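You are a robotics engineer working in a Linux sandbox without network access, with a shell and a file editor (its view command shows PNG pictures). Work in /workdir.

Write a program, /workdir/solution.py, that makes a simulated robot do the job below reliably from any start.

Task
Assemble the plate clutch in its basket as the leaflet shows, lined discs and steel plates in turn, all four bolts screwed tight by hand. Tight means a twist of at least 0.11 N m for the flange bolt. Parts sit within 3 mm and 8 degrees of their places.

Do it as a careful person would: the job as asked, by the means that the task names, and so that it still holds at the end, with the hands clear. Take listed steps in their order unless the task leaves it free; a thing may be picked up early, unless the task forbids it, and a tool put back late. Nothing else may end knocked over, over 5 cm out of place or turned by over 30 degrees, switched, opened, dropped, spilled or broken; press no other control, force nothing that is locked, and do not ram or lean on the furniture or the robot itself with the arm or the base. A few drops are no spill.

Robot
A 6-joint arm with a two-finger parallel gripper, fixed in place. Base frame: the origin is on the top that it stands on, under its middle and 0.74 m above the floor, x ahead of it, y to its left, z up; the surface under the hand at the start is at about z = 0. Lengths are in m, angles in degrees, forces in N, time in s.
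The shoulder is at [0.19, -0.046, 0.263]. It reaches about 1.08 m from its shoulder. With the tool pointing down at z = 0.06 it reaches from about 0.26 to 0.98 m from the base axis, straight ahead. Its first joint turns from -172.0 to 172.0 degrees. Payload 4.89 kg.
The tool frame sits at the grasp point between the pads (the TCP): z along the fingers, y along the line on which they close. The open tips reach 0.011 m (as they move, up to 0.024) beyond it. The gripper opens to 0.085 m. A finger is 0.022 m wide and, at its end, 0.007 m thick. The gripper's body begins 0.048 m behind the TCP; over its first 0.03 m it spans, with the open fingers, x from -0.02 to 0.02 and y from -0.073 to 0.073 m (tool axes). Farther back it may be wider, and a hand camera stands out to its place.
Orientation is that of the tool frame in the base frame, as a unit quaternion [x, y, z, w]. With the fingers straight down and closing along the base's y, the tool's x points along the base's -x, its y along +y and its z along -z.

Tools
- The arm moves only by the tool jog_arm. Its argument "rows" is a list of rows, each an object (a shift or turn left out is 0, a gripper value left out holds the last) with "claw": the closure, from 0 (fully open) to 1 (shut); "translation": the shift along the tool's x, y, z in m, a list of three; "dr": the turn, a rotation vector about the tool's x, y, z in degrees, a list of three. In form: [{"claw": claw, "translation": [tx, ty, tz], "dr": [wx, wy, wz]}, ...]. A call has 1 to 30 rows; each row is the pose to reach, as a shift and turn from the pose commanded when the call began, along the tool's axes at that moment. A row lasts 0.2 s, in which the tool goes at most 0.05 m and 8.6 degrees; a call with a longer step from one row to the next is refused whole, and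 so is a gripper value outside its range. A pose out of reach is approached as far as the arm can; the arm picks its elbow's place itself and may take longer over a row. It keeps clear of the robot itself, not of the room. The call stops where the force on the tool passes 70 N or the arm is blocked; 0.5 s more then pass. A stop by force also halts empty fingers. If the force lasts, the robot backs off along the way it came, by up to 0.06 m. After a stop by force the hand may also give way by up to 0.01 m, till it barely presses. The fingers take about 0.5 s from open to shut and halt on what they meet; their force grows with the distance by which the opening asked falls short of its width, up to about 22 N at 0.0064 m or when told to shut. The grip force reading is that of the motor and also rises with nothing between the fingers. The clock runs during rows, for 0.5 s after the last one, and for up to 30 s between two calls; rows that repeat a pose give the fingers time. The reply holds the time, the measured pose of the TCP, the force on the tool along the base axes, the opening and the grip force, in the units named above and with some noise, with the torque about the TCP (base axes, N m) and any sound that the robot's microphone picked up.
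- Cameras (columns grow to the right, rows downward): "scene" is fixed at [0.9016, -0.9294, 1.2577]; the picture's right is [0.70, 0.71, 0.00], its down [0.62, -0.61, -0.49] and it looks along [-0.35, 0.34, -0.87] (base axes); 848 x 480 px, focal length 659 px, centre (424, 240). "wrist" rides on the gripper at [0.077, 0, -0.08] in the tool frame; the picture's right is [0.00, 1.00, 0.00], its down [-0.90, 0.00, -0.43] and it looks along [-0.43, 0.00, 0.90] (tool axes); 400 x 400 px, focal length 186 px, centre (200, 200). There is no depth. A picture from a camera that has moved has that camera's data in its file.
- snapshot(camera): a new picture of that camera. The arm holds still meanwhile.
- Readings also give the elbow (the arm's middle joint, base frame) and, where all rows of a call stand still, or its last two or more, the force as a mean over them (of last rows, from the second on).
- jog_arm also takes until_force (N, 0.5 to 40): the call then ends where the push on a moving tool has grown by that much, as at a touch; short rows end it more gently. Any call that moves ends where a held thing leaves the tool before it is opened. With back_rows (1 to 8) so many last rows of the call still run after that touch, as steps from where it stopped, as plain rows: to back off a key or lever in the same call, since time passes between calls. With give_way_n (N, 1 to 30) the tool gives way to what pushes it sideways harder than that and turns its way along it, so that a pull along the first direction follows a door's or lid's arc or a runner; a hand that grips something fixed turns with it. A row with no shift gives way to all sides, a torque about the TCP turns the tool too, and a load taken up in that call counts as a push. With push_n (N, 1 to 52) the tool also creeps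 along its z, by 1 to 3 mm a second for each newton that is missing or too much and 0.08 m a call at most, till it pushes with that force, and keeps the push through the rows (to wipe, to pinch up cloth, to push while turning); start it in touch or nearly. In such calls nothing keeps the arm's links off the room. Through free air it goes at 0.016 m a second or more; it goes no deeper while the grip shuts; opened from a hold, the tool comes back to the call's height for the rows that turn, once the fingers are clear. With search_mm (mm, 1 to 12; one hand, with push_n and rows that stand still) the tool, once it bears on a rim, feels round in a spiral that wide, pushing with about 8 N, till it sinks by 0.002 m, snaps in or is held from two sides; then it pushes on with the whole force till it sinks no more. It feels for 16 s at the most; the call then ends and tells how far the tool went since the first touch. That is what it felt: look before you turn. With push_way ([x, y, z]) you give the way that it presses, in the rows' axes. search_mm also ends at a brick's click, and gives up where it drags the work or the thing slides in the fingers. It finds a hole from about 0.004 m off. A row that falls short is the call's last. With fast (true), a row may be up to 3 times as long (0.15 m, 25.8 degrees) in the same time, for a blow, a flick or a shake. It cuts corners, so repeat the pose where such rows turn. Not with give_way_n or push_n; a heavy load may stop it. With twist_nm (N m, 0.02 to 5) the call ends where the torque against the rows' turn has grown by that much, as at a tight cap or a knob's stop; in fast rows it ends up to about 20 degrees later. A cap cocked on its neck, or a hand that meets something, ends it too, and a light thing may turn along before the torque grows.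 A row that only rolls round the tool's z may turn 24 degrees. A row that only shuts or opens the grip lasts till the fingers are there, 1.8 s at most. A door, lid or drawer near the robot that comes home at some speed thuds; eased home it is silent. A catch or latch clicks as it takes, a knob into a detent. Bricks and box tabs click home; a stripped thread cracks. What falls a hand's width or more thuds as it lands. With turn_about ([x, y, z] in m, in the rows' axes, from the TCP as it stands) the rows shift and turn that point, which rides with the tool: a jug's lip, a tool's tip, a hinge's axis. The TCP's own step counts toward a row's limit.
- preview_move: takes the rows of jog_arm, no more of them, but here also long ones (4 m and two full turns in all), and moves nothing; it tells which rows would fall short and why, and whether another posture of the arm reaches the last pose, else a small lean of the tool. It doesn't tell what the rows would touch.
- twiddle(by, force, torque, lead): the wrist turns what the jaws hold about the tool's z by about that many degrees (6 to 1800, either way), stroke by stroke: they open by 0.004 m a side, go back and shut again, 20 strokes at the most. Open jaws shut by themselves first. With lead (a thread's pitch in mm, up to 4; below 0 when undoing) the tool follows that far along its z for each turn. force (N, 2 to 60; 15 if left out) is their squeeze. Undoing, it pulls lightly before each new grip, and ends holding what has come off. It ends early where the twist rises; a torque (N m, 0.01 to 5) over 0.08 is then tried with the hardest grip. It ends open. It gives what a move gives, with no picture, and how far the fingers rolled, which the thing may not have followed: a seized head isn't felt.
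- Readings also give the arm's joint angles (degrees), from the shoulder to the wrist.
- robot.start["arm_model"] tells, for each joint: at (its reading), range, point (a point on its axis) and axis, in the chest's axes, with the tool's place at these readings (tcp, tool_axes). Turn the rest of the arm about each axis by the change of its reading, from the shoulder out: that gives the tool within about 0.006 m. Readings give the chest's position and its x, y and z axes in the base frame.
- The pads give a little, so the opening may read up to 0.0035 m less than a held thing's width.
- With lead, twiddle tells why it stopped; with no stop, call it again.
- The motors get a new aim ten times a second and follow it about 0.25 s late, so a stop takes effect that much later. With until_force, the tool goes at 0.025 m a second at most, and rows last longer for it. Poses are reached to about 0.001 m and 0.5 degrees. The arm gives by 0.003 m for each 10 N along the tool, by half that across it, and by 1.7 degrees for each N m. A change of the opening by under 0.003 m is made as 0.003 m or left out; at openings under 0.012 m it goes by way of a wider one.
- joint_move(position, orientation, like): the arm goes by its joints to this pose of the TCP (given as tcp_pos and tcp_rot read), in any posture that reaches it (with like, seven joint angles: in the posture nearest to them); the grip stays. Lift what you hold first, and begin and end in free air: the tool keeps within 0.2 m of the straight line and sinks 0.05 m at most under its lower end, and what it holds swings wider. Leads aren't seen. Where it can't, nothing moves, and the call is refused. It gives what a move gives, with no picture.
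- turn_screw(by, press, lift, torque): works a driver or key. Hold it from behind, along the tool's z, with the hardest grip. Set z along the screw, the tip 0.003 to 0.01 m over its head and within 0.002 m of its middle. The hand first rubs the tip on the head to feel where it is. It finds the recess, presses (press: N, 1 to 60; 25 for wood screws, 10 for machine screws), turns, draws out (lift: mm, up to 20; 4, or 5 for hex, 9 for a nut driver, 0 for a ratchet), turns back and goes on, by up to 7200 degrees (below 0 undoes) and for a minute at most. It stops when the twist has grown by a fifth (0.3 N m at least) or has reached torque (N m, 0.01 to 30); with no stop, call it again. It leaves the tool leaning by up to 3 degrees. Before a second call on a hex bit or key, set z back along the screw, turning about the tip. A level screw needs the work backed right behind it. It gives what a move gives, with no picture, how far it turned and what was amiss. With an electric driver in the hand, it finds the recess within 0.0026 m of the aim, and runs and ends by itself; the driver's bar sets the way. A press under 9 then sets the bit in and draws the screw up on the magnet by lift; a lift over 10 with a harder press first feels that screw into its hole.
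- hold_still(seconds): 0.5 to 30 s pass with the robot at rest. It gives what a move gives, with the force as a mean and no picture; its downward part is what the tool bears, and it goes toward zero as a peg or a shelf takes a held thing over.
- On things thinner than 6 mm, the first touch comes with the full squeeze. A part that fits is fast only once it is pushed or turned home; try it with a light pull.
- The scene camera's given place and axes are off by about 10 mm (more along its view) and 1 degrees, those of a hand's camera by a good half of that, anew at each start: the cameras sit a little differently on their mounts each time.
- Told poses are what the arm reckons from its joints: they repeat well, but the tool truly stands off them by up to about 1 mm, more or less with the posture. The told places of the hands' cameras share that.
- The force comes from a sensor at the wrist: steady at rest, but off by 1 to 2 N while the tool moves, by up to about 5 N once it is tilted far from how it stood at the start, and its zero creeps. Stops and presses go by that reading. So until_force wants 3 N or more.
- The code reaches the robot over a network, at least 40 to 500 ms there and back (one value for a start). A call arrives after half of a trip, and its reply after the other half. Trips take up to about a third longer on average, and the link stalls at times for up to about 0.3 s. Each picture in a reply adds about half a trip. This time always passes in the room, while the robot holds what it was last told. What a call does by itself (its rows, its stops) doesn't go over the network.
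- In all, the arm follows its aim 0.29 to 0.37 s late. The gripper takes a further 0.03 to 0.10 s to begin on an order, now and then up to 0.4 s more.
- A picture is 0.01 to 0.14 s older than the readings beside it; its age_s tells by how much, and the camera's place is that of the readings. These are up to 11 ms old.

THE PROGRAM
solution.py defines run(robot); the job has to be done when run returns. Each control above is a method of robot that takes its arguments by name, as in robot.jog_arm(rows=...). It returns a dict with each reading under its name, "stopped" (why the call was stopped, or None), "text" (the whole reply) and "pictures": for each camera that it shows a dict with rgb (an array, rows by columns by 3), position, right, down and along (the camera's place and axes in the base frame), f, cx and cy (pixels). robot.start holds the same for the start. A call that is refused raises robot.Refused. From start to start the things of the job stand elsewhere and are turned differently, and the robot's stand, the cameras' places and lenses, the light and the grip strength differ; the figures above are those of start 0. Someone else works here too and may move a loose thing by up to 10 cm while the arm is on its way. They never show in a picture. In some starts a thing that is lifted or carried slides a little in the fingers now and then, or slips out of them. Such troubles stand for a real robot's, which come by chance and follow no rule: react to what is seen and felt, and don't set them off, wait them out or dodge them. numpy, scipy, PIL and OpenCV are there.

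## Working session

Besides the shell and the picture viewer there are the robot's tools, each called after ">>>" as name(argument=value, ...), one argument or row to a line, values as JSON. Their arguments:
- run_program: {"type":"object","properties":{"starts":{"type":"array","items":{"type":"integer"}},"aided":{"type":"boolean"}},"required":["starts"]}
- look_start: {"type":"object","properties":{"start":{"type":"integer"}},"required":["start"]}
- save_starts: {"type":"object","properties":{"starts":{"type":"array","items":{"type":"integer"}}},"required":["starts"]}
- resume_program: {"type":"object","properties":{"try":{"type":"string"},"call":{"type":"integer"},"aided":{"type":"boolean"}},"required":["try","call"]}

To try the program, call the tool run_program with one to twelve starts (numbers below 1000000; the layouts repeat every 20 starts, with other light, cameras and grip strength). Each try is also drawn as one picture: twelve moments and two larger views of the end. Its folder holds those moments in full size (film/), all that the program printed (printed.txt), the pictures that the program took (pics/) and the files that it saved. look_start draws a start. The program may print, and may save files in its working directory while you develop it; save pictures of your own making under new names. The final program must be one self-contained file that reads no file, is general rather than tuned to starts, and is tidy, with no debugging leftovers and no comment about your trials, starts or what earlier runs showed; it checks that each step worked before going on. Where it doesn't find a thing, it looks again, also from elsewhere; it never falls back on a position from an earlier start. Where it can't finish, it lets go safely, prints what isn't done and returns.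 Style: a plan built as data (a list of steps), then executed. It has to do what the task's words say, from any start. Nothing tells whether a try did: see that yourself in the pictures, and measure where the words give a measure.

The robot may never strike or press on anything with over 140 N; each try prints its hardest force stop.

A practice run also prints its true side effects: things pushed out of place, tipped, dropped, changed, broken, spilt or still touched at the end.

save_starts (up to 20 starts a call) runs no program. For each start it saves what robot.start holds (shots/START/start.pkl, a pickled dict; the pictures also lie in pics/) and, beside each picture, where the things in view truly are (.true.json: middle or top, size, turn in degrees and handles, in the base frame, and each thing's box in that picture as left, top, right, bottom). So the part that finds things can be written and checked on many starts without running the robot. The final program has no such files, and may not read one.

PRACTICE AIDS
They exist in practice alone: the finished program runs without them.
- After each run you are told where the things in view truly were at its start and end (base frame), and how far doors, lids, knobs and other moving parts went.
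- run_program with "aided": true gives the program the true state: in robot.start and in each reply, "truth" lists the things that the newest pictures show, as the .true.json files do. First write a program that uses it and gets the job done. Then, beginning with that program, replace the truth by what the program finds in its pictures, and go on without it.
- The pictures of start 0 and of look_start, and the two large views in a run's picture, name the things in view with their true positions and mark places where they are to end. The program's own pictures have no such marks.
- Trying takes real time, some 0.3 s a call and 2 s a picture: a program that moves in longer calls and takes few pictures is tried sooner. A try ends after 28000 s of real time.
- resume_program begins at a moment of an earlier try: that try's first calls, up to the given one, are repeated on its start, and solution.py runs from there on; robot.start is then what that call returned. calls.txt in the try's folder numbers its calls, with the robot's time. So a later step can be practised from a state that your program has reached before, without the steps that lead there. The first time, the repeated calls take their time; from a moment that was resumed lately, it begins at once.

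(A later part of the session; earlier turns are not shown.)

```bash
cd /workdir; cat src/f_grasp.py src/b_parts.py
```

```text
# ---------------------------------------------------------------- ways to take a part

@dataclass(frozen=True)
class Hold:
    """The openings of the fingers in taking a part."""
    before: float
    stages: tuple           # asked in turn, so that the fingers close gently
    held: tuple             # the least and the most that is then read
    after: float            # lets it go
    spread: float = None    # asked last, with the fingertips kept at one height
    brushing: bool = False  # the fingers feel for the floor before they close
    room: float = 0.0003    # the least that the hand needs round it

    @property
    def width(self):
        return min(OPEN, round(sum(self.held) / 2, 4))


@dataclass(frozen=True, eq=False)
class Option:
    """A frame of the tool that would do, and how awkward it is."""
    frame: Frame
    awkward: float
    hold: Hold = None
    pose: np.ndarray = None     # where the part is then


# The rings are taken from inside by opening the fingers, whose reading then hardly tells whether they hold one.
HOLDS = {WASHER: Hold(0.047, (0.03,), (0.034, 0.041), 0.048),
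         CENTRE: Hold(0.038, (0.03, 0.0), (0.024, 0.031), 0.036),
         DISC: Hold(0.066, (0.085,), (0.083, 0.09), 0.074),
         PLATE: Hold(0.06, (0.066,), (0.075, 0.083), 0.064, 0.078),
         COVER: Hold(0.036, (0.024, 0.0), (0.019, 0.025), 0.032),
         PUSH_PIECE: Hold(0.02, (0.012, 0.008, 0.0), (0.008, 0.0115), 0.018),
         SPRING: Hold(0.026, (0.018, 0.0), (0.0135, 0.018), 0.023),
         BOLT: Hold(0.023, (0.014, 0.0), (0.0118, 0.016), 0.021)}
CORNER_HOLD = Hold(0.045, (0.0405, 0.0365, 0.031), (0.034, 0.041), 0.048, brushing=True, room=0.002)
TCP_OVER_MIDDLE = {CENTRE: 0.012, DISC: 0.0063, PLATE: 0.0128, COVER: 0.03,
                   PUSH_PIECE: 0.0235, SPRING: 0.0234, BOLT: 0.029}
PADS_BEGIN = {PUSH_PIECE: -0.0005, SPRING: -0.003, BOLT: 0.0045}    # along the axis of one that lies
SIDES = np.arange(0.0, 360.0, 15.0)
SKIM = 0.0005               # the fingertips keep this far over the floor


def tips_at(point, side, lean, width):
    """The tool frame that has the middle of its fingertips at the point."""
    frame = Frame.tool(point, side, lean)
    return frame.shifted(-frame.axes.apply([0, 0, fingertip(width)]))


def skimming(frame, width, floor):
    """The frame moved along the fingers till their lowest corner just clears the floor."""
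    lowest = frame.apply(box((-0.011, 0.011), (0.0,), (fingertip(width),)))[:, Z].min()
    way = frame.axes.apply(UP)
    return frame.shifted(way * (floor + SKIM - lowest) / way[Z])


def off_floor(frame, width, floor):
    """The frame, drawn back if the fingertips would meet the floor."""
    return max(frame, skimming(frame, width, floor), key=lambda tool: tool.place[Z])


def washer_grasps(thing, floor):
    """It is pinched across a level diameter. One that lies flat is too thin for the rounded ends of the fingers, but
    the corners of leaning fingers get hold of it."""
    pose, axis, hold, sides = thing.pose, thing.axis, HOLDS[WASHER], range(0, 360, 5)
    if pose[Z] > floor + 0.004:
        for side, lean, shift in product(sides, (0, 12, -12, 24, -24, 36, -36), (0, 0.005, -0.005)):
            frame = tips_at(pose[:3] + shift * heading(side) - 0.007 * UP, side, lean, hold.width)
            slope, skew = np.degrees(np.arcsin([axis @ heading(side), axis @ heading(side + 90)]))
            if -33 < lean - slope < 20 and abs(skew) < 14:
                yield Option(off_floor(frame, hold.width, floor),
                             (abs(lean) + abs(lean - slope)) / 24 + abs(shift) / 0.005 + abs(skew) / 6, hold)
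    else:
        for side, lean, shift in product(sides, (-45, -52), (0.002, 0.0005, 0.0035)):
            frame = Frame.tool([*pose[:2], floor + SKIM] + shift * heading(side), side, lean)
            yield Option(frame.shifted(-frame.axes.apply([-0.011, 0, fingertip(hold.width)])),
                         abs(lean + 45) / 14 + abs(shift - 0.002) / 0.003, CORNER_HOLD)


def fitting_grasps(thing, floor):
    """The grasps from which a part can go straight to its place."""
    part, pose, hold = thing.part, thing.pose, HOLDS[thing.part]
    if part is WASHER:
        yield from washer_grasps(thing, floor)
    elif isinstance(part, Flat):
        for side in SIDES[::6] if part is CENTRE else SIDES:
            yield Option(Frame.of(pose) * Frame.tool(TCP_OVER_MIDDLE[part] * UP, side), 0.0, hold)
    elif thing.upright:
        for side, lean, shift in product(SIDES, (0, 15, -15, 25, -25), (0, 0.005, -0.005)):
            height = TCP_OVER_MIDDLE[part] - fingertip(hold.width) + 0.007 * np.sin(np.radians(abs(lean)))
            yield Option(tips_at(pose[:3] + height * UP + shift * heading(side), side, lean, hold.width),
                         abs(lean) / 15 + abs(shift) / 0.005, hold)
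    elif thing.axis[Z] > -0.9:
        for end, twist, lean in product((1, -1) if part is SPRING else (1,), (0, 8, -8), (8, 0)):
            axis = end * thing.axis
            slope = -np.degrees(np.arcsin(axis[Z]))
            begin = pose[:3] + axis * (PADS_BEGIN[part] + 0.006 * np.sin(np.radians(abs(slope - lean))))
            frame = Frame.tool(begin, bearing(axis) + twist, lean)
            if slope - lean < 13:
                yield Option(skimming(frame.shifted(frame.axes.apply([0.011, 0, 0])), hold.width, floor),
                             abs(twist) / 8 + abs(lean - np.clip(slope + 8, 0, 8)) / 8, hold)


def shifting_grasps(thing, floor):
    """The grasps that only serve to lay a part down at a better spot."""
    part, pose = thing.part, thing.pose
    if part in RINGS:
        hold = Hold(0.034, (0.02, 0.0), (0.011, 0.021), 0.03)
        for angle, turn, lean in product(SIDES, (90, -90), (0, 20, -20, 27, -27)):
            tips = placed((part.bore + 0.06) / 2 * heading(angle) - 0.006 * UP, pose)
            frame = tips_at(tips, pose[YAW] + angle + turn, lean, hold.width)
            yield Option(off_floor(frame, hold.width, floor), abs(lean) / 15, hold)
    elif isinstance(part, Turned) and not thing.upright:
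        rims = placed(part.rims, pose) - pose[:3]
        highest = pose[Z] + rims[..., Z].max() - 0.0035 - floor
        for turn, lean, shift in product(SIDES, (0, 15, -15, 25, -25), (0, 0.006, -0.006)):
            ahead, aside = heading(pose[YAW] + turn), heading(pose[YAW] + turn + 90.0)
            across = rims @ aside
            size = round(float(np.ptp(across)), 3)
            hold = Hold(size + 0.006, (size, 0.0), (0.005, size + 0.003), size + 0.007)
            middle = pose[:3] + (across.max() + across.min()) / 2 * aside
            frame = Frame.tool(middle + shift * ahead, bearing(ahead), lean)
            awkward = abs(lean) / 10 + abs(shift) / 0.006 + abs(wrap(turn, 90.0)) / 15
            for rise in np.arange(0.0, max(0.001, highest - 0.011 * np.sin(np.radians(abs(lean)))), 0.0025):
                yield Option(skimming(frame, hold.width, floor + rise), awkward + rise / 0.003, hold)


def clearance(frame, widths, solids, floor):
    """How near the hand comes to the solids, up to 0.01 m; below 0 if it meets them or the floor."""
    points = frame.apply(np.vstack([hand_points(width) for width in widths]))
    if points[:, Z].min() < floor + 0.0002:
        return -1.0
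    solids = solids[(beside(frame.place, solids) < 0.35) & (solids[:, Z] > points[:, Z].min() - 0.01)]
    rooms = [0.01]
    for layer in np.array_split(points[np.argsort(points[:, Z])], 8):
        middle = layer.mean(axis=0)
        near = ((solids[:, Z] > layer[0, Z] - 0.01)
                & (beside(middle, solids) < np.linalg.norm(layer - middle, axis=1).max() + 0.01))
        if near.any():
            rooms.append(gaps(layer, solids[near]).min())
    return float(min(rooms))


def in_hand(part, pose, tool):
    """A part's frame in the tool's, once the fingers have drawn what they grip to their middle."""
    frame = tool.inv() * Frame.of(pose)
    if isinstance(part, Flat):
        return frame if abs(frame.place[Y]) > 0.01 else frame.shifted([0, -frame.place[Y], 0])
    x, y, z = frame.axes.apply(UP)
    if abs(y) > 0.3:
        return frame
    x, z = (-x, -z) if part is SPRING and x < z else (x, z)
    return Frame(frame.place * [1, 0, 1], Rot.from_euler('y', np.arctan2(x, z)))


# ---------------------------------------------------------------- the parts

def arc(radius, z, start=0.0, end=360.0, at=(0.0, 0.0)):
    """Edge points (place and direction) along a level arc."""
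    count = max(2, round(np.radians(end - start) * np.sqrt(radius / 0.0005)))
    angle = np.radians(start + (np.arange(count) + 0.5) * (end - start) / count)
    cos, sin = np.cos(angle), np.sin(angle)
    return np.column_stack([at[0] + radius * cos, at[1] + radius * sin, 0 * cos + z, -sin, cos, 0 * cos])


def line(start, end, count):
    """Edge points (place and direction) along a straight line."""
    start, way = np.array(start, float), np.subtract(end, start)
    places = start + np.outer((np.arange(count) + 0.5) / count, way)
    return np.hstack([places, np.tile(way / np.linalg.norm(way), (count, 1))])


def sides(inner, outer, half_width, z, count=2):
    """Both sides of a radial bar or slot."""
    return np.vstack([line((inner, y, z), (outer, y, z), count) for y in (-half_width, half_width)])


def around(count, *edges, phase=0.0):
    """Copies of the edges, evenly spaced round the axis."""
    flat = np.vstack(edges).reshape(-1, 3)
    turns = [Rot.from_euler('z', phase + 360.0 * k / count, degrees=True) for k in range(count)]
    return np.vstack([turn.apply(flat).reshape(-1, 6) for turn in turns])


@dataclass(frozen=True, eq=False)
class Flat:
    """A part that is known by the sharp edges of its upper faces."""
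    name: str
    circles: tuple = ()     # (radius, z) of the edges that are the same at any turn, the outermost first
    marks: tuple = ()       # its other edges
    period: float = 360.0   # it looks the same after this turn
    bore: float = 0.0
    radius: float = 0.0
    height: float = 0.0
    profile: tuple = ()     # (inner radius, outer radius, top) of each step, if it is not just a ring
    colour: str = None      # of a pattern that is known by this rather than by sharp edges

    @cached_property
    def edges(self):
        return np.vstack([arc(*circle) for circle in self.circles] + list(self.marks))

    @cached_property
    def outline(self):
        return Flat(self.name, self.circles)

    @property
    def turning(self):
        """The entries of its pose that tell its turn: none for a plain round part."""
        return (YAW,) if self.period < 360 else ()

    def turns(self, span, step):
        return np.arange(-span, span + step / 2, step) if self.turning else (0.0,)


@dataclass(frozen=True, eq=False)
class Turned:
    """A small round part that is known by its colour and its silhouette."""
    name: str
    steps: tuple            # (bottom, top, radius) of each cylinder
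    colour: str
    shade: int              # -1 if it is darker than the board, 1 if it is lighter
    pitches: tuple          # at which it can rest on a level surface

    @cached_property
    def rims(self):
        angles = np.radians(np.arange(0, 360, 22.5))
        return np.array([[(radius * np.cos(angle), radius * np.sin(angle), z) for z in ends for angle in angles]
                         for *ends, radius in self.steps])

    @property
    def height(self):
        return 2 * self.steps[-1][1]

    @property
    def centroid(self):
        """The middle of its silhouette from the side, along its axis."""
        bottom, top, radius = np.transpose(self.steps)
        return float(np.average((bottom + top) / 2, weights=(top - bottom) * radius))

    def drop(self, pitch):
        """How far its lowest point lies under its middle."""
        return float(-placed(self.rims, [0, 0, 0, 0, pitch, 0])[..., Z].min())


def solid(x, y, half_x, half_y, top, yaw=0.0):
    """An upright block that stands on the table."""
    return np.array([x, y, top, yaw, half_x, half_y, 0.0, -1.0])


def cylinder(place, radius, top, bore=0.0):
    """An upright solid that is round, and hollow if it has a bore."""
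    return np.array([place[X], place[Y], top, 0.0, 0.0, 0.0, radius, bore or -1.0])


def beside(points, solids):
    """How far each point lies beside each solid, in plan (below 0 inside)."""
    x, y, _, yaw, half_x, half_y, radius, bore = np.transpose(solids)
    dx, dy = points[..., X, None] - x, points[..., Y, None] - y
    cos, sin = np.cos(np.radians(yaw)), np.sin(np.radians(yaw))
    u, v = abs(dx * cos + dy * sin) - half_x, abs(dy * cos - dx * sin) - half_y
    outside = np.hypot(np.maximum(u, 0), np.maximum(v, 0)) + np.minimum(np.maximum(u, v), 0) - radius
    return np.maximum(outside, bore - np.hypot(dx, dy))


def gaps(points, solids):
    """How far each point is from the nearest solid (below 0 inside)."""
    level, above = beside(points, solids), points[..., Z, None] - solids[:, Z]
    return (np.hypot(np.maximum(level, 0), np.maximum(above, 0)) + np.minimum(np.maximum(level, above), 0)).min(axis=-1)


# The board and its fittings, measured from the basket's axis along the board's edges.
BOARD_TOP = 0.012
BOARD = solid(0.075, 0.0, 0.17, 0.43, BOARD_TOP)
STANDS = [(x, y) for x in (-0.01, 0.16) for y in (-0.355, -0.211, 0.211, 0.355) if x < 0 or y < 0.3]
STAND_TOP = 0.024
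RIDGE = solid(0.2, 0.035, 0.024, 0.004, 0.02)
POST_CIRCLE, BASKET_FLOOR, SHAFT_TOP, CENTRE_RIM = 0.0265, 0.0455, 0.0677, 0.074
POST_BEARINGS = (135.0, 225.0, 45.0, 315.0)     # those come first that a level hand gets at worst
LEDGES = [BOARD, solid(0, 0, 0.074, 0.074, 0.022), solid(0.026, 0.11, 0.093, 0.011, 0.027),
          solid(0.2, 0.105, 0.012, 0.012, 0.0265), cylinder((0, 0), 0.067, BASKET_FLOOR),
          cylinder((0, 0), 0.0105, SHAFT_TOP), cylinder((0, 0), 0.067, 0.081, 0.0625)]
FITTINGS = (LEDGES[1:] + [RIDGE, cylinder((0, 0), 0.074, 0.044)]
            + [cylinder((x, -0.11), 0.0045, 0.022) for x in (-0.067, -0.019, 0.029, 0.077)]
            + [solid(*(0.052 * heading(angle))[:2] + stand, 0.014, 0.0055, STAND_TOP, angle)
               for stand in STANDS for angle in (60, 180, 300)])

POST_END = np.vstack([arc(radius, 0.02, at=(POST_CIRCLE, 0)) for radius in (0.0027, 0.00465)])
BASKET = Flat('basket', ((0.008, SHAFT_TOP), (0.003, SHAFT_TOP)),
              (around(8, arc(0.063, 0.08, 9, 36), arc(0.0664, 0.08, 9, 36), arc(0.0035, BASKET_FLOOR, at=(0.04, 0))),),
              45.0)
WASHER = Flat('centre washer', ((0.019, 0.0), (0.011, 0.0)), bore=0.011, radius=0.019, height=0.002)
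CENTRE = Flat('splined centre', ((0.0598, -0.0164), (0.042, 0.0057), (0.039, 0.0057), (0.0136, -0.0025)),
              (around(4, POST_END, phase=45.0),), 90.0, radius=0.06, height=0.04,
              profile=((0, 0.06, -0.016), (0.039, 0.0455, 0.006), (0, 0.0136, -0.0025)))
DISC = Flat('lined disc', ((0.0464, 0.0005),),
            (around(24, sides(0.05, 0.056, 0.0011, 0.001, 1)),
             around(8, arc(0.06, 0.0005, 8, 37), sides(0.061, 0.066, 0.006, 0.0005),
                    line((0.066, -0.005, 0.0005), (0.066, 0.005, 0.0005), 3))),
            45.0, bore=0.0464, radius=0.0665, height=0.003)
PLATE = Flat('steel plate', ((0.0597, 0.0003),),
             (around(20, arc(0.0455, 0.0, -3, 3), arc(0.0425, 0.0, 6, 12), sides(0.043, 0.045, 0.0033, 0.0, 1)),),
             18.0, bore=0.0425, radius=0.06, height=0.002)
COVER = Flat('spring cover', ((0.0598, -0.001), (0.0496, 0.0045), (0.0105, 0.014), (0.005, 0.014)),
             (around(4, arc(0.0085, 0.0045, at=(POST_CIRCLE, 0)), phase=45.0),
              around(4, sides(0.017, 0.044, 0.0013, 0.006, 5))),
             90.0, radius=0.06, height=0.029, profile=((0, 0.06, -0.001), (0, 0.05, 0.006), (0, 0.0105, 0.0145)))
PUSH_PIECE = Turned('push piece', ((-0.0175, -0.0055, 0.00275), (-0.0055, -0.0025, 0.009), (-0.0025, 0.0175, 0.005)),
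                    'grey', -1, (0.0, 103.0, 63.0, 180.0))
SPRING = Turned('spring', ((-0.015, 0.015, 0.008),), 'blue', 0, (0.0, 90.0))
BOLT = Turned('flange bolt', ((-0.013, 0.001, 0.003), (0.001, 0.003, 0.009), (0.003, 0.013, 0.007)),
              'grey', 1, (0.0, 106.0, 67.0, 180.0))
WHOLE_CLUTCH = Turned('clutch', ((0.03, 0.082, 0.068), (0.082, 0.108, 0.036)), 'grey', 0, ())
RINGS = (DISC, PLATE)
KIT = {WASHER: 1, CENTRE: 1, DISC: 4, PLATE: 3, PUSH_PIECE: 1, COVER: 1, SPRING: 4, BOLT: 4}
RESTS = {WASHER: [RIDGE[:3]], **{part: [(*stand, STAND_TOP) for stand in STANDS] for part in RINGS}}
SOCKETS = {BOLT: [(x, 0.11, 0.026) for x in (-0.047, 0.001, 0.049, 0.097)], PUSH_PIECE: [(0.2, 0.105, 0.032)]}
```

```bash
cd /workdir; cat src/c_see.py; cat dev/lib.py; cat dev/inj3.py; cat dev/wrap.py
```

```text
# ---------------------------------------------------------------- pictures

def sample(image, pixels):
    """The image's values at these pixels (an array of any shape that ends in column, row)."""
    grid = np.asarray(pixels, np.float32).reshape(-1, pixels.shape[-2], 2)
    values = cv2.remap(image, grid, None, cv2.INTER_LINEAR, borderMode=cv2.BORDER_CONSTANT)
    return values.reshape(pixels.shape[:-1] + image.shape[2:])


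def disc(radius):
    return cv2.getStructuringElement(cv2.MORPH_ELLIPSE, (2 * round(radius) + 1,) * 2)


def slopes(image):
    return (cv2.Scharr(image, cv2.CV_32F, 1, 0, scale=1 / 32), cv2.Scharr(image, cv2.CV_32F, 0, 1, scale=1 / 32))


def edge_field(image, faint):
    """Per pixel: cosine and sine of twice the direction across the edge there, fading out on faint edges."""
    du, dv = slopes(image)
    uu, vv, uv = (du * du).sum(-1), (dv * dv).sum(-1), (du * dv).sum(-1)
    return np.dstack([uu - vv, 2 * uv]) / (uu + vv + faint ** 2)[..., None]


class View:
    """A picture and its camera. `mount` corrects the camera's told place and turn, `white` its colour cast."""

    def __init__(self, picture, hand=None, mount=(0.0,) * 6, white=(1.0, 1.0, 1.0)):
        self.picture, self.hand = picture, hand
        self.rgb = np.asarray(picture['rgb'], np.float32) / np.asarray(white, np.float32)
        self.remount(mount)

    def remount(self, mount):
        told = Rot.from_matrix(np.column_stack([self.picture[key] for key in ('right', 'down', 'along')]))
        self.position = np.asarray(self.picture['position']) + told.apply(np.array(mount[:3]))
        self.axes = (told * Rot.from_rotvec(np.array(mount[3:]))).as_matrix()

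    def project(self, points):
        seen = (points - self.position) @ self.axes
        centre = np.array([self.picture['cx'], self.picture['cy']]) - 0.5
        return seen[..., :2] / np.maximum(seen[..., 2:], 0.005) * self.picture['f'] + centre

    def ground(self, pixels, z):
        """The points at height z that these pixels show."""
        flat = (np.asarray(pixels, float) + 0.5 - [self.picture['cx'], self.picture['cy']]) / self.picture['f']
        rays = np.concatenate([flat, np.ones_like(flat[..., :1])], axis=-1) @ self.axes.T
        return self.position + rays * (z - self.position[Z]) / rays[..., 2:]

    def trace(self, edges, pose):
        """The pixels of a part's edge points and the unit normals there."""
        pixels = self.project(placed(edges[:, :3], pose))
        way = self.project(placed(edges[:, :3] + 1e-4 * edges[:, 3:], pose)) - pixels
        return pixels, way[:, ::-1] * [1, -1] / (np.linalg.norm(way, axis=1, keepdims=True) + 1e-12)

    @cached_property
    def clear(self):
        """1 where the picture shows the room, 0 on the gripper and the border."""
        mask = np.pad(np.ones(np.subtract(self.rgb.shape[:2], 6), np.float32), 3)
        if self.hand is not None:
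            tool, width = self.hand
            for hull in gripper_hulls(width):
                corners = np.rint(self.project(tool.apply(hull))).astype(np.int32)
                cv2.fillConvexPoly(mask, cv2.convexHull(corners), 0.0)
        return cv2.erode(mask, np.ones((3, 3), np.uint8))

    @cached_property
    def tones(self):
        """Brightness and two colour differences on a logarithmic scale, so that shade matters little."""
        red, green, blue = np.moveaxis(np.log(cv2.GaussianBlur(self.rgb, (0, 0), 0.6) + 20), -1, 0)
        return np.dstack([(red + green + blue) / 3, red - blue, green - (red + blue) / 2])

    @cached_property
    def tone_slopes(self):
        return slopes(self.tones)

    @cached_property
    def edges(self):
        return edge_field(self.tones, 0.02)

    @cached_property
    def colours(self):
        """How surely each pixel is of each colour. Zinc is a trace greener than the clutch's grey metal."""
        red, green, blue = np.moveaxis(cv2.GaussianBlur(self.rgb, (0, 0), 0.6), -1, 0)
        total = red + green + blue + 30
        warm, leafy = (red - blue) / total, (green - (red + blue) / 2) / total
        tint = np.hypot(np.where(warm > 0, warm, 0.6 * warm), 1.8 * leafy)
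        paint = cv2.morphologyEx(np.clip((-warm - 0.04 - np.maximum(leafy, 0)) / 0.15, 0, 1), cv2.MORPH_CLOSE, disc(2))
        wood = np.minimum((warm - 0.05) / 0.05, (0.06 - abs(leafy)) / 0.02)
        table = np.clip((leafy - 0.02) / 0.03, 0, 1) * (green > red)
        metal = np.clip((0.115 - tint) / 0.08, 0, 1) * (1 - cv2.dilate(paint, disc(3)))
        zinc = np.clip((cv2.GaussianBlur(self.tones[..., 2], (0, 0), 1.3) - 0.003) / 0.011, 0, 1)
        lining = np.clip((0.001 - leafy) / 0.012, 0, 1) * (leafy > -0.05) * (warm > 0.06)
        return dict(grey=metal, zinc=zinc * cv2.erode(metal, disc(1)), blue=paint, green=table, lining=lining,
                    bare=np.clip(np.maximum(wood, table), 0, 1))

    @cached_property
    def bulk(self):
        """1 on and next to whatever is too big to be a small part."""
        size = 0.0135 * self.picture['f'] / self.position[Z]
        filled = ((self.colours['bare'] < 0.5) & (self.colours['blue'] < 0.3)).astype(np.uint8)
        return cv2.dilate(cv2.morphologyEx(filled, cv2.MORPH_OPEN, disc(size)), disc(2))

    def shows(self, point):
        return bool(sample(self.clear, self.project(np.reshape(point[:3], (1, 3))))[0] > 0.99)

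    def brightness(self, edges, pose):
        return sample(self.tones[..., 0], self.project(placed(edges[:, :3], pose)))

    def agreement(self, part, pose, shifts):
        """For each shift of the pose: how well each edge point is borne out, and whether it is in sight."""
        normals = self.trace(part.edges, pose)[1]
        pixels = self.project(placed(part.edges[:, :3], pose) + shifts[:, None])
        double = np.column_stack([normals[:, 0] ** 2 - normals[:, 1] ** 2, 2 * normals[:, 0] * normals[:, 1]])
        return (sample(self.edges, pixels) * double).sum(-1), sample(self.clear, pixels) > 0.99

    def contrast(self, pattern, pose, shifts):
        """Like `agreement`, but coarse: whether the pattern's colour is seen inside its rim and not outside it."""
        inner, outer = (self.project(placed(scale * pattern.edges[:, :3], pose) + shifts[:, None])
                        for scale in (0.86, 1.15))
        colour = self.colours[pattern.colour]
        return sample(colour, inner) - sample(colour, outer), sample(self.clear, outer) > 0.99

    def match(self, part, pose, reach):
        """The edge points in sight, with the nearby strong edge of the picture, its normal and a weight."""
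        pixels, normals = self.trace(part.edges, pose)
        steps = np.arange(-reach, reach + 0.01, 0.125)
        probes = pixels[:, None] + steps[:, None] * normals[:, None]
        du, dv = (sample(slope, probes) for slope in self.tone_slopes)
        strength = np.linalg.norm(du * normals[:, None, :1] + dv * normals[:, None, 1:], axis=-1)
        strength = cv2.GaussianBlur(strength, (17, 1), 3.0)
        peaks = (strength[:, 1:-1] >= strength[:, :-2]) & (strength[:, 1:-1] > strength[:, 2:])
        best = 1 + np.argmax(peaks * strength[:, 1:-1] * np.exp(-(steps[1:-1] / reach) ** 2), axis=1)
        rows = np.arange(len(pixels))
        keep = peaks.any(axis=1) & (sample(self.clear, probes).min(axis=1) > 0.99)
        weights = strength[rows, best] / np.hypot(strength[rows, best], 0.04)
        return part.edges[keep, :3], probes[rows, best][keep], normals[keep], weights[keep]


def score(part, pose, views, shifts=np.zeros((1, 3))):
    """How well the views bear a flat part out (about 0 not at all, 1 fully), for each shift of the pose."""
    results = [view.agreement(part, pose, shifts) for view in views]
    total = sum((good * seen).sum(axis=1) for good, seen in results)
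    return total / np.maximum(sum(seen.sum(axis=1) for _, seen in results), 0.5 * len(part.edges))


def pattern_scores(pattern, views, points):
    """How well the views that look down on each of these points show the pattern there."""
    total, count = np.zeros(len(points)), np.zeros(len(points))
    for view in views:
        near = np.flatnonzero(np.linalg.norm(points[:, :2] - view.position[:2], axis=1) < 0.7 * view.position[Z])
        if len(near):
            under = np.array([*view.position[:2], 0, 0, 0, 0])
            good, seen = (view.contrast if pattern.colour else view.agreement)(pattern, under, points[near] - under[:3])
            total[near] += (good * seen).sum(axis=1)
            count[near] += seen.sum(axis=1)
    return total / np.maximum(count, 0.8 * len(pattern.edges))


def misfit(marks, views, pose):
    """Weighted distances in pixels between a part's edge points and the edges that they were matched with."""
    return np.concatenate([((view.project(placed(points, pose)) - pixels) * normals).sum(axis=1) * weights
                           for view, (points, pixels, normals, weights) in zip(views, marks)])


def fit(part, pose, views, free, reaches=(3.0, 2.0, 1.5)):
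    """Refines the entries `free` of the pose until the part's edges lie on those in the views."""
    pose, free = np.array(pose, float), list(free)
    units = np.array([0.001, 0.001, 0.001, 1.0, 1.0, 1.0])[free]
    for reach in reaches:
        marks = [view.match(part, pose, reach) for view in views]

        def moved(change):
            result = pose.copy()
            result[free] += change * units
            return result

        pose = moved(least_squares(lambda change: np.append(misfit(marks, views, moved(change)), 0.1 * change),
                                   np.zeros(len(free)), loss='cauchy', f_scale=reach / 4, ftol=1e-4, max_nfev=12).x)
    return pose


def scan(part, pose, views, span, step, yaws=(0.0,), heights=(0.0,)):
    """The best pose on a grid round the given one, and its score."""
    ticks = np.arange(-span, span + step / 2, step)
    shifts = box(ticks, ticks, heights)
    best = (-np.inf, pose)
    for yaw in yaws:
        turned = pose + [0, 0, 0, yaw, 0, 0]
        scores = score(part, turned, views, shifts)
        if scores.max() > best[0]:
            best = (scores.max(), turned + [*shifts[scores.argmax()], 0, 0, 0])
    return best[1], float(best[0])


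def fit_slanted(part, pose, views, span, heights):
    """The best pose of a flat part round the given one, at any slant: its circles are fitted first, then its turn."""
    def merit(guess):
        return score(part, guess, views)[0]

    def refined(guess):
        frame = Frame.of(fit(part.outline, guess, views, (X, Y, Z, PITCH, ROLL), (4.0, 3.0, 1.5)))
        turns = [(frame * Frame.of([0, 0, 0, turn, 0, 0])).pose for turn in part.turns(part.period / 2, 1.5)]
        return fit(part, max(turns, key=merit), views, (X, Y, Z, PITCH, ROLL) + part.turning, (2.0, 1.5))

    slants = np.arange(-36, 37, 18) if part is WASHER else np.arange(-30, 31, 10)
    rough = [scan(part.outline, np.array([*pose[:3], 0, *slant]), views, span, 0.002, heights=heights)
             for slant in product(slants, slants)]
    return max((refined(guess) for guess, _ in sorted(rough, key=lambda found: -found[1])[:3]), key=merit)


def plainer(part, level, tilted, views, margin=0.04):
    """The level pose, unless the tilted one explains the views clearly better."""
    return tilted if score(part, tilted, views) > score(part, level, views) + margin else level


class Patch:
    """The pixels of one view round a small part, to be compared with its silhouette."""

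    def __init__(self, view, point, colour, hidden):
        self.view = view
        self.scale = view.picture['f'] / ((point[:3] - view.position) @ view.axes[:, 2])
        spread = view.project(point[:3] + box(*[(-0.021, 0.021)] * 3))
        (left, top), (right, bottom) = np.clip([spread.min(axis=0), spread.max(axis=0)], 0, 399).astype(int)
        stride = max(1, round(0.0011 * self.scale))
        rows, columns = (grid.ravel() for grid in np.mgrid[top:bottom + 1:stride, left:right + 1:stride])
        self.pixels = np.column_stack([columns, rows]).astype(np.float32)
        self.colour = view.colours[colour][rows, columns]
        self.known = (view.clear * (1 - hidden))[rows, columns]
        self.tone, self.bare = view.tones[rows, columns, 0], view.colours['bare'][rows, columns]

    def shade(self):
        """How much lighter the coloured pixels are than the bare ones, on a logarithmic scale."""
        inner, outer = self.colour * self.known > 0.7, self.bare * self.known > 0.7
        return np.median(self.tone[inner]) - np.median(self.tone[outer]) if inner.any() and outer.any() else 0.0

    def outside(self, part, pose, floor):
        """How many pixels each pixel lies outside the silhouette of what stands over the floor."""
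        rims = placed(part.rims, pose)
        rims[..., Z] = np.maximum(rims[..., Z], floor)
        corners = self.view.project(rims).astype(np.float32)
        angles = np.radians(bearing(corners[-1, -1] - corners[0, 15]) + np.arange(0, 360, 22.5))
        ways = np.array([np.cos(angles), np.sin(angles)], np.float32)
        along = ways.T @ self.pixels.T
        return np.min([(along - limit[:, None]).max(axis=0) for limit in (corners @ ways).max(axis=1)], axis=0)

    def misfit(self, part, pose, floor):
        drawn = 0.5 - 0.5 * np.tanh(self.outside(part, pose, floor) / 1.2)
        return (drawn - self.colour) * self.known

    def in_sight(self, part, pose, floor):
        """The share of the silhouette that nothing hides."""
        inside = self.outside(part, pose, floor) < 0
        return float(self.known @ inside / (inside.sum() + 1))

    def overlap(self, part, pose, floor):
        """What the silhouette and the colour near it have in common, and what they cover together."""
        outside = self.outside(part, pose, floor)
        drawn, near = 0.5 - 0.5 * np.tanh(outside / 1.2), outside < 0.004 * self.scale
        return np.array([np.minimum(drawn, self.colour) @ self.known,
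                         np.maximum(drawn, self.colour * near) @ self.known + 0.25 * drawn @ (1 - self.known)])


def likeness(part, pose, patches, floor):
    """How well the patches bear a small part out (0 not at all, about 0.9 fully)."""
    common, together = sum(patch.overlap(part, pose, floor) for patch in patches)
    return float(common / (together + 5.0))


def fit_silhouette(part, pose, patches, floor, free):
    """Refines the entries `free` of a small part's pose. Returns the pose and what is left unexplained."""
    free, units = list(free), np.array([0.001, 0.001, 0.001, 4.0, 4.0, 4.0])
    stiffness = np.array([0.05, 0.05, 1.5, 0.05, 4.0, 0.05])

    def moved(change):
        result = np.array(pose, float)
        result[free] += change * units[free]
        return result

    def residual(change):
        misfits = [patch.misfit(part, moved(change), floor) for patch in patches]
        return np.concatenate(misfits + [change * stiffness[free]])

    def slope(change):
        here = residual(change)
        return np.column_stack([(residual(change + 0.2 * way) - here) / 0.2 for way in np.eye(len(free))])

    result = least_squares(residual, np.zeros(len(free)), slope, ftol=2e-3, max_nfev=10, x_scale=3.0)
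    return moved(result.x), float(result.cost)


def calibrate(views, basket):
    """The hand camera's mount and the basket's pose, from views of the empty basket from several sides."""
    marks = []
    for view in views:
        pose = scan(BASKET, basket, [view], 0.021, 0.0015, heights=np.arange(-0.015, 0.016, 0.003))[0]
        pose = scan(BASKET, pose, [view], 0.002, 0.0005, np.arange(-6, 6.1, 1.0), (-0.0015, 0, 0.0015))[0]
        marks.append(view.match(BASKET, fit(BASKET, pose, [view], (X, Y, Z, YAW)), 1.5))

    def apply(change):
        for view in views:
            view.remount(0.001 * change[3:] * [1, 1, 1, 5, 5, 5])
        return basket + [0.001 * change[0], 0.001 * change[1], 0, change[2], 0, 0]

    change = np.zeros(9)
    for spread in (2.0, 0.5, 0.3):
        change = least_squares(lambda c: np.append(misfit(marks, views, apply(c)), 0.05 * c), change,
                               loss='cauchy', f_scale=spread, ftol=1e-5).x
        pose = apply(change)
        marks = [view.match(BASKET, pose, 1.5) for view in views]
    return 0.001 * change[3:] * [1, 1, 1, 5, 5, 5], pose


def find_board(view):
    """The basket's rough pose, its yaw being the board's, and a score: a red plate on a wooden oblong on green."""
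    step = 0.008
    xs, ys = np.arange(-0.8, 1.6, step), np.arange(-1.6, 1.6, step)
    pixels = view.project(box(xs, ys, (BOARD_TOP,)).reshape(len(xs), len(ys), 3))
    red, green, blue = np.moveaxis(sample(cv2.GaussianBlur(view.rgb, (0, 0), 1.0), pixels), -1, 0)
    scale = sample(view.clear, pixels) / (red + green + 10)
    wood = np.clip((red - green) * scale / 0.1, -1, 1)
    paint = np.clip(((red - 2 * green + blue) * scale - 0.08) / 0.1, 0, 1)
    ticks = np.arange(-70, 71) * step
    grid = box(ticks, ticks, (0,)).reshape(len(ticks), -1, 3)
    radius = np.linalg.norm(grid, axis=-1)
    rim, middle = (radius > 0.06) & (radius < 0.09), radius < 0.035
    plate = cv2.filter2D(paint, -1, rim / rim.sum() - middle / middle.sum())
    best = (-np.inf, None)
    for yaw in np.arange(0.0, 360.0, 2.0):
        outside = beside(grid @ Rot.from_euler('z', yaw, degrees=True).as_matrix(), [BOARD])[..., 0]
        inner, border = (outside < 0) & (outside > -0.03), (outside > 0) & (outside < 0.03)
        scores = np.sqrt(np.maximum(cv2.filter2D(wood, -1, inner / inner.sum() - border / border.sum()), 0)
                         * np.maximum(plate, 0))
        i, j = np.unravel_index(scores.argmax(), scores.shape)
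        if scores[i, j] > best[0]:
            best = (float(scores[i, j]), np.array([xs[i], ys[j], 0.0, wrap(yaw), 0.0, 0.0]))
    return best[1], best[0]


import sys,glob,pickle,json,os
sys.path.insert(0,'/workdir/dev')
from mont import mont
for _f in sorted(glob.glob('/workdir/src/[a-y]_*.py')): exec(compile(open(_f).read(),_f,'exec'))
def L(f): return pickle.load(open(f,'rb'))
def V(f,mount=(0,)*6,white=(1,1,1)):
    c=L(f) if isinstance(f,str) else f
    hand=(Frame(np.array(c['tcp_pos']),Rot.from_quat(c['tcp_rot'])),c['width']) if c.get('tcp_pos') is not None and c['rgb'].shape[1]==400 else None
    return View(c,hand,mount,white)
def draw(v,items,scale=3,crop=None,mask=False):
    im=cv2.resize(np.asarray(v.picture['rgb'])[:,:,::-1].copy(),None,fx=scale,fy=scale,interpolation=cv2.INTER_CUBIC)
    if mask:
        m=cv2.resize(v.clear,None,fx=scale,fy=scale); cs,_=cv2.findContours((m>0.5).astype(np.uint8),cv2.RETR_LIST,1); cv2.drawContours(im,cs,-1,(0,255,255),1)
    allp=[]
    for part,pose in items:
        px=v.project(placed(part.edges[:,:3] if isinstance(part,Flat) else part.rims.reshape(-1,3),np.array(pose,float))); allp.append(px)
        for p in px:
            if abs(p).max()<2000: cv2.circle(im,tuple(np.rint(((p+0.5)*scale-0.5)*16).astype(int)),14,(0,0,255),-1,cv2.LINE_AA,4)
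    if crop:
        c=(np.vstack(allp).min(0)+np.vstack(allp).max(0))/2*scale; im=cv2.getRectSubPix(im,(crop,crop),(float(round(c[0]))-.5,float(round(c[1]))-.5))
    return im
def truth(s): return json.load(open(f'/workdir/shots/{s%20}/pics/000_scene.true.json'))['things']
np.set_printoptions(suppress=True,linewidth=200,precision=4)
RUNS=sorted(glob.glob('/workdir/runs/02[01]_start1??'))
def RV(d,n,I=None):
    I=I or L(d+'/info.pkl'); return V(d+f'/p{n:03d}.pkl',I['mount'],I['white'])
def survey_views(d):
    I=L(d+'/info.pkl'); ns=[int(f[-7:-4]) for f in sorted(glob.glob(d+'/p[0-9]*.pkl'))]
    return I,[RV(d,n,I) for n in ns if I['n0']<n<=I['n1']]
class FakeRobot:
    def __init__(s,b):
        f=Frame.tool([b[0],b[1],0.165],0); j1=bearing(f.place-COLUMN)-np.degrees(np.arcsin(0.133/apart(f.place,COLUMN)))
        s.start=dict(tcp_pos=f.place,tcp_rot=f.axes.as_quat(),width=0.05); s.start['joint angles']=[0]*6+[wrap(j1+180)]
    def preview_move(s,rows): return dict(text='')
PARTS=[WASHER, CENTRE, DISC, PLATE, COVER, PUSH_PIECE, SPRING, BOLT]
def job_of(f):
    d=L(f); j=Job(FakeRobot(d['basket'])); b=j.bench=Bench(d['basket']); j.eyes.mount,j.eyes.white=d['mount'],d['white']
    b.top,b.walls=d['top'],np.array([np.append(w,-1.0)[:8] for w in d['walls']]); b.things=[Thing(PARTS[k],p,s) for k,p,s in d['things']]; j.centre=d['centre']
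    if 'ledges' in d: b.ledges,b.fittings,b.loose=d['ledges'],d['fittings'],dict(zip(PARTS,d['loose']))
    return j
def views(d,lo,hi):
    S=L(f'runs/{d}/state01.pkl'); return [V(f,S['mount'],S['white']) for f in sorted(glob.glob(f'runs/{d}/p[0-9]*.pkl')) if lo<=int(f[-7:-4])<=hi]
def show(v,p,sc=3,n=330): return draw(v,[(Flat('x',((0.0001,0.0),)),np.array([*p[:3],0,0,0]))],sc,n)
def P(p): return None if p is None else (np.array(p)*[1e3,1e3,1e3,1,1,1][:len(p)]).round(1).tolist()
import os as _os, re as _re
_START = int(_re.search(r'start(\d+)', _os.getcwd()).group(1)); _rng = np.random.default_rng(_START)
UNTIL, ATTEMPTS = 10, 7
class _Drop(Slip): pass
_done = set()
def _before(s, *a):
    part = s.held.part; key = (part, s.bench.loose[part])
    if part not in RINGS or key in _done: return
    _done.add(key)
    if _rng.random() > 0.65: return
    arm = s.arm; goal = np.array([*s.bench.basket[:2], arm.aim.place[Z]]); far = apart(goal, arm.aim.place)
    left = _rng.uniform(0.02, 0.2); place = goal + (arm.aim.place - goal) * left / far
    if apart(place, COLUMN) < 0.28: return
    arm.move(Frame(place, arm.aim.axes).turned(_rng.uniform(-10, 10)))
    log('# DROP', part.name, 'left %.0f' % (left * 1000))
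    arm.let_go(s.held.hold.after); raise _Drop('dropped on purpose')
_hook(Hand, 'insert', _before)
def _where(s, r, *a): log('# truth', [(t['name'][:7], t['centre'], t['tilt']) for t in Spy.truth or [] if _NM.get(t['name']) in RINGS and (t['tilt'] > 1 or abs(t['centre'][2] - 0.0255) > 0.001) and (t['tilt'] > 1 or not s.bench.in_basket(t['centre']) or t['centre'][2] > 0.069)])
_hook(Hand, 'locate', after=_where)
_nos = [0]
def _rec(s, r, t=None):
    _nos[0] = _nos[0] + 1 if str(t).startswith('no ') else 0
    if _nos[0] > 1: _nos[0] = 0; raise RuntimeError('giving up')
_hook(Hand, 'recover', after=_rec)


import pickle as _pk, time as _tm, traceback as _tb
_LOG = open('log.txt', 'w', buffering=1)
_print = print
def log(*a): _print(*a, file=_LOG)
def print(*a): log('PRINT', *a); _print(*a)
np.set_printoptions(suppress=True, linewidth=250, precision=1)
_NM={'centre washer':WASHER,'splined centre':CENTRE,'lined disc':DISC,'toothed steel plate':PLATE,'spring cover':COVER,'push piece':PUSH_PIECE,'blue spring':SPRING,'flange bolt':BOLT}
def _p(pose): return None if pose is None else np.array(pose,float) * [1000, 1000, 1000, 1, 1, 1]
class Spy:
    truth = None
    def __init__(s, robot):
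        s.robot = robot; s.start = robot.start; s.Refused = robot.Refused; s.n = 0; s.last = robot.start
    def __getattr__(s, name):
        def call(**kw):
            s.n += 1
            r = getattr(s.robot, name)(**kw)
            if name == 'snapshot':
                pic = dict(r['pictures'][kw['camera']]); Spy.truth = r.get('truth')
                pic.update({k: s.last[k] for k in ('tcp_pos', 'tcp_rot', 'width')}, truth=r.get('truth'))
                _pk.dump(pic, open(f'p{s.n:03d}.pkl', 'wb')); log(s.n, 'SNAP')
            elif name == 'preview_move': log(s.n, 'preview', r['text'][:110].replace('\n', ' '))
            else:
                s.last = r
                std = ('time','tcp_pos','tcp_rot','ft_force','wrist_torque','width','grasp_force','joint angles','elbow','joints allow','chest','mean force')
                extra = [l[:70] for l in r['text'].split('\n') if not l.startswith(std)]
                f = Frame(np.array(r['tcp_pos']), Rot.from_quat(r['tcp_rot']))
                log(s.n, 't%.0f' % r['time'], len(kw.get('rows', [])), *[f'{k[:5]}={v}' for k, v in kw.items() if k not in ('rows', 'push_way')], (f.place * 1000).round(1), 's%.0f l%.0f' % (wrap(f.side), f.tilt), 'j%.0f' % r['joint angles'][-1], 'F', r['ft_force'], 'Tz', r['wrist_torque'][2], 'w%.1f' % (r['width'] * 1000), 'g%.0f' % r['grasp_force'], *extra)
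            return r
        return call
def _err(part, pose):
    ts = [t for t in Spy.truth or [] if _NM.get(t['name']) is part]
    if not ts or pose is None: return ''
    t = min(ts, key=lambda t: np.linalg.norm(t['centre'] - pose[:3]))
    return f"err {(pose[:3] - t['centre']) * 1000} yaw {wrap(pose[YAW] - t['yaw'], getattr(part, 'period', 360)):.1f} tilt {t['tilt']}"
def _hook(cls, name, before=None, after=None):
    old = getattr(cls, name)
    def new(self, *a, **k):
        if before: before(self, *a, **k)
        r = old(self, *a, **k)
        if after: after(self, r, *a, **k)
        return r
    setattr(cls, name, new)
def _things(b): return ' | '.join(f'{t.part.name[-6:]} {_p(t.pose)[:5].round().astype(int).tolist()} {t.sureness:.2f}' for t in b.things)
_hook(Eyes, 'find_basket', after=lambda s, r: log('# CAL', s.mount * 1000, _p(r)))
_hook(Hand, 'survey', lambda s, xs, ys: log('# survey', len(xs)), lambda s, r, *a: log('# things', _things(s.bench)))
_hook(Hand, 'search_basket', lambda s, p: log('# search basket'), lambda s, r, p: log('# astray', [(_p(t.pose), round(t.sureness, 2), _err(p, t.pose)) for t in s.astray(p)], [(t['centre'], t['tilt']) for t in Spy.truth or [] if _NM.get(t['name']) is p and s.bench.in_basket(t['centre'])]))
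_hook(Hand, 'look_closely', lambda s, p: log('# closely', p[:3] * 1000), lambda s, r, p: log('# near', [(t.part.name, _p(t.pose), round(t.sureness, 2), _err(t.part, t.pose)) for t in s.bench.things if apart(t.pose, p) < 0.04]))
_hook(Hand, 'take', lambda s, t, o: log('# take', t.part.name, _p(t.pose), 'awk %.1f' % o.awkward, 'side %.0f tilt %.0f' % (wrap(o.frame.side), o.frame.tilt), 'room %.1f' % (1000 * clearance(o.frame, (o.hold.before,), s.bench.solids(s.bench.under(t), t), 0))))
_hook(Bench, 'confirm', after=lambda s, r, t, v: log('# confirm', _p(r), _err(t.part, r)))
_hook(Hand, 'measure_held', lambda s: setattr(s, '_was', (s.arm.tool * s.held.frame).pose), lambda s, r: log('# held', _p((s.arm.tool * s.held.frame).pose - s._was), _err(s.held.part, (s.arm.tool * s.held.frame).pose)))
def _peek(s):
    if s.held and isinstance(s.held.part, Turned) and getattr(s, '_peek', False):
        s._peek = False; s.eyes.snap(); pose = (s.arm.tool * s.held.frame).pose
        log('# small held', _p(pose), _err(s.held.part, pose))
_hook(Hand, 'check_hold', after=lambda s, r: _peek(s))
_hook(Hand, 'insert', lambda s, *a: setattr(s, '_peek', Spy.truth is not None))
_hook(Hand, 'slide', lambda s, t: log('# slide', _p(t.pose)))
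_hook(Hand, 'abandon', lambda s: log('# abandon'))
_hook(Job, 'coax', lambda s, r: log('# coax'))
_hook(Hand, 'lay_down', lambda s: log('# lay down'))
_hook(Hand, 'insert', lambda s, *a: log('# insert', s.held.part.name, _p(s.held.frame.pose)), lambda s, r, *a: log('# inserted'))
_hook(Job, 'measure_posts', after=lambda s, r, v: log('# centre', _p(s.centre), _err(CENTRE, s.centre), s.filled))
_hook(Job, 'tighten', after=lambda s, r: log('# tight', r))
_perform, _run = perform, run
def perform(job, step, troubles):
    log('#### STEP', step.name, job.arm.robot.n)
    _save(job, step)
    check = step.check
    def checked(job, step):
        r = check(job, step)
        log('# check', r, [(t['centre'], t['tilt']) for t in Spy.truth or [] if _NM.get(t['name']) is step.part and job.bench.in_basket(t['centre'])], [_p(t.pose) for t in job.bench.things if job.bench.in_basket(t.pose)] if job.bench else '')
        return r
    return _perform(job, Step(step.name, step.action, checked, step.part, step.height, step.count), troubles)
_PARTS = [WASHER, CENTRE, DISC, PLATE, COVER, PUSH_PIECE, SPRING, BOLT]
def _save(job, step):
    b = job.bench
    if b is None: return
    _pk.dump(dict(step=step.name, call=job.arm.robot.n, mount=job.eyes.mount, white=job.eyes.white, basket=b.basket, top=b.top, walls=b.walls, fittings=b.fittings, ledges=b.ledges, home=[(_PARTS.index(t.part), t.pose) for t in b.home], loose=[b.loose[p] for p in _PARTS],
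                  things=[(_PARTS.index(t.part), t.pose, t.sureness) for t in b.things], stale=job.stale, centre=job.centre, sprung=job.sprung, bolted=job.bolted),
             open(f'state{[s.name for s in PLAN].index(step.name):02d}.pkl', 'wb'))
def _load(job, f):
    d = _pk.load(open(f, 'rb')); b = job.bench = Bench(d['basket']); job.eyes.mount, job.eyes.white = d['mount'], d['white']
    b.top, b.walls, b.fittings = d['top'], d['walls'], d['fittings']; b.ledges = d['ledges']; b.home = [Thing(_PARTS[k], p) for k, p in d['home']]; b.loose = dict(zip(_PARTS, d['loose'])); b.things = [Thing(_PARTS[k], p, s) for k, p, s in d['things']]
    job.stale, job.centre, job.sprung, job.bolted = d['stale'], d['centre'], d['sprung'], d['bolted']; job.filled = set(job.bolted)
    return [s.name for s in PLAN].index(d['step'])
RESUME, UNTIL = None, 99
def run(robot):
    global PLAN
    try:
        robot = Spy(robot)
        job, troubles = Job(robot), (Trouble, robot.Refused)
        first = _load(job, RESUME) if RESUME else 0
        left = list(PLAN)[first:UNTIL]
        while left and perform(job, left[0], troubles): left.pop(0)
        try: job.stand_clear()
        except troubles as t: print('standing clear', t)
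        print('LEFT', [s.name for s in left][:1], 'time', job.arm.reading['time'])
    except Exception:
        log(_tb.format_exc()); print('CRASH', _tb.format_exc()[-300:])
```

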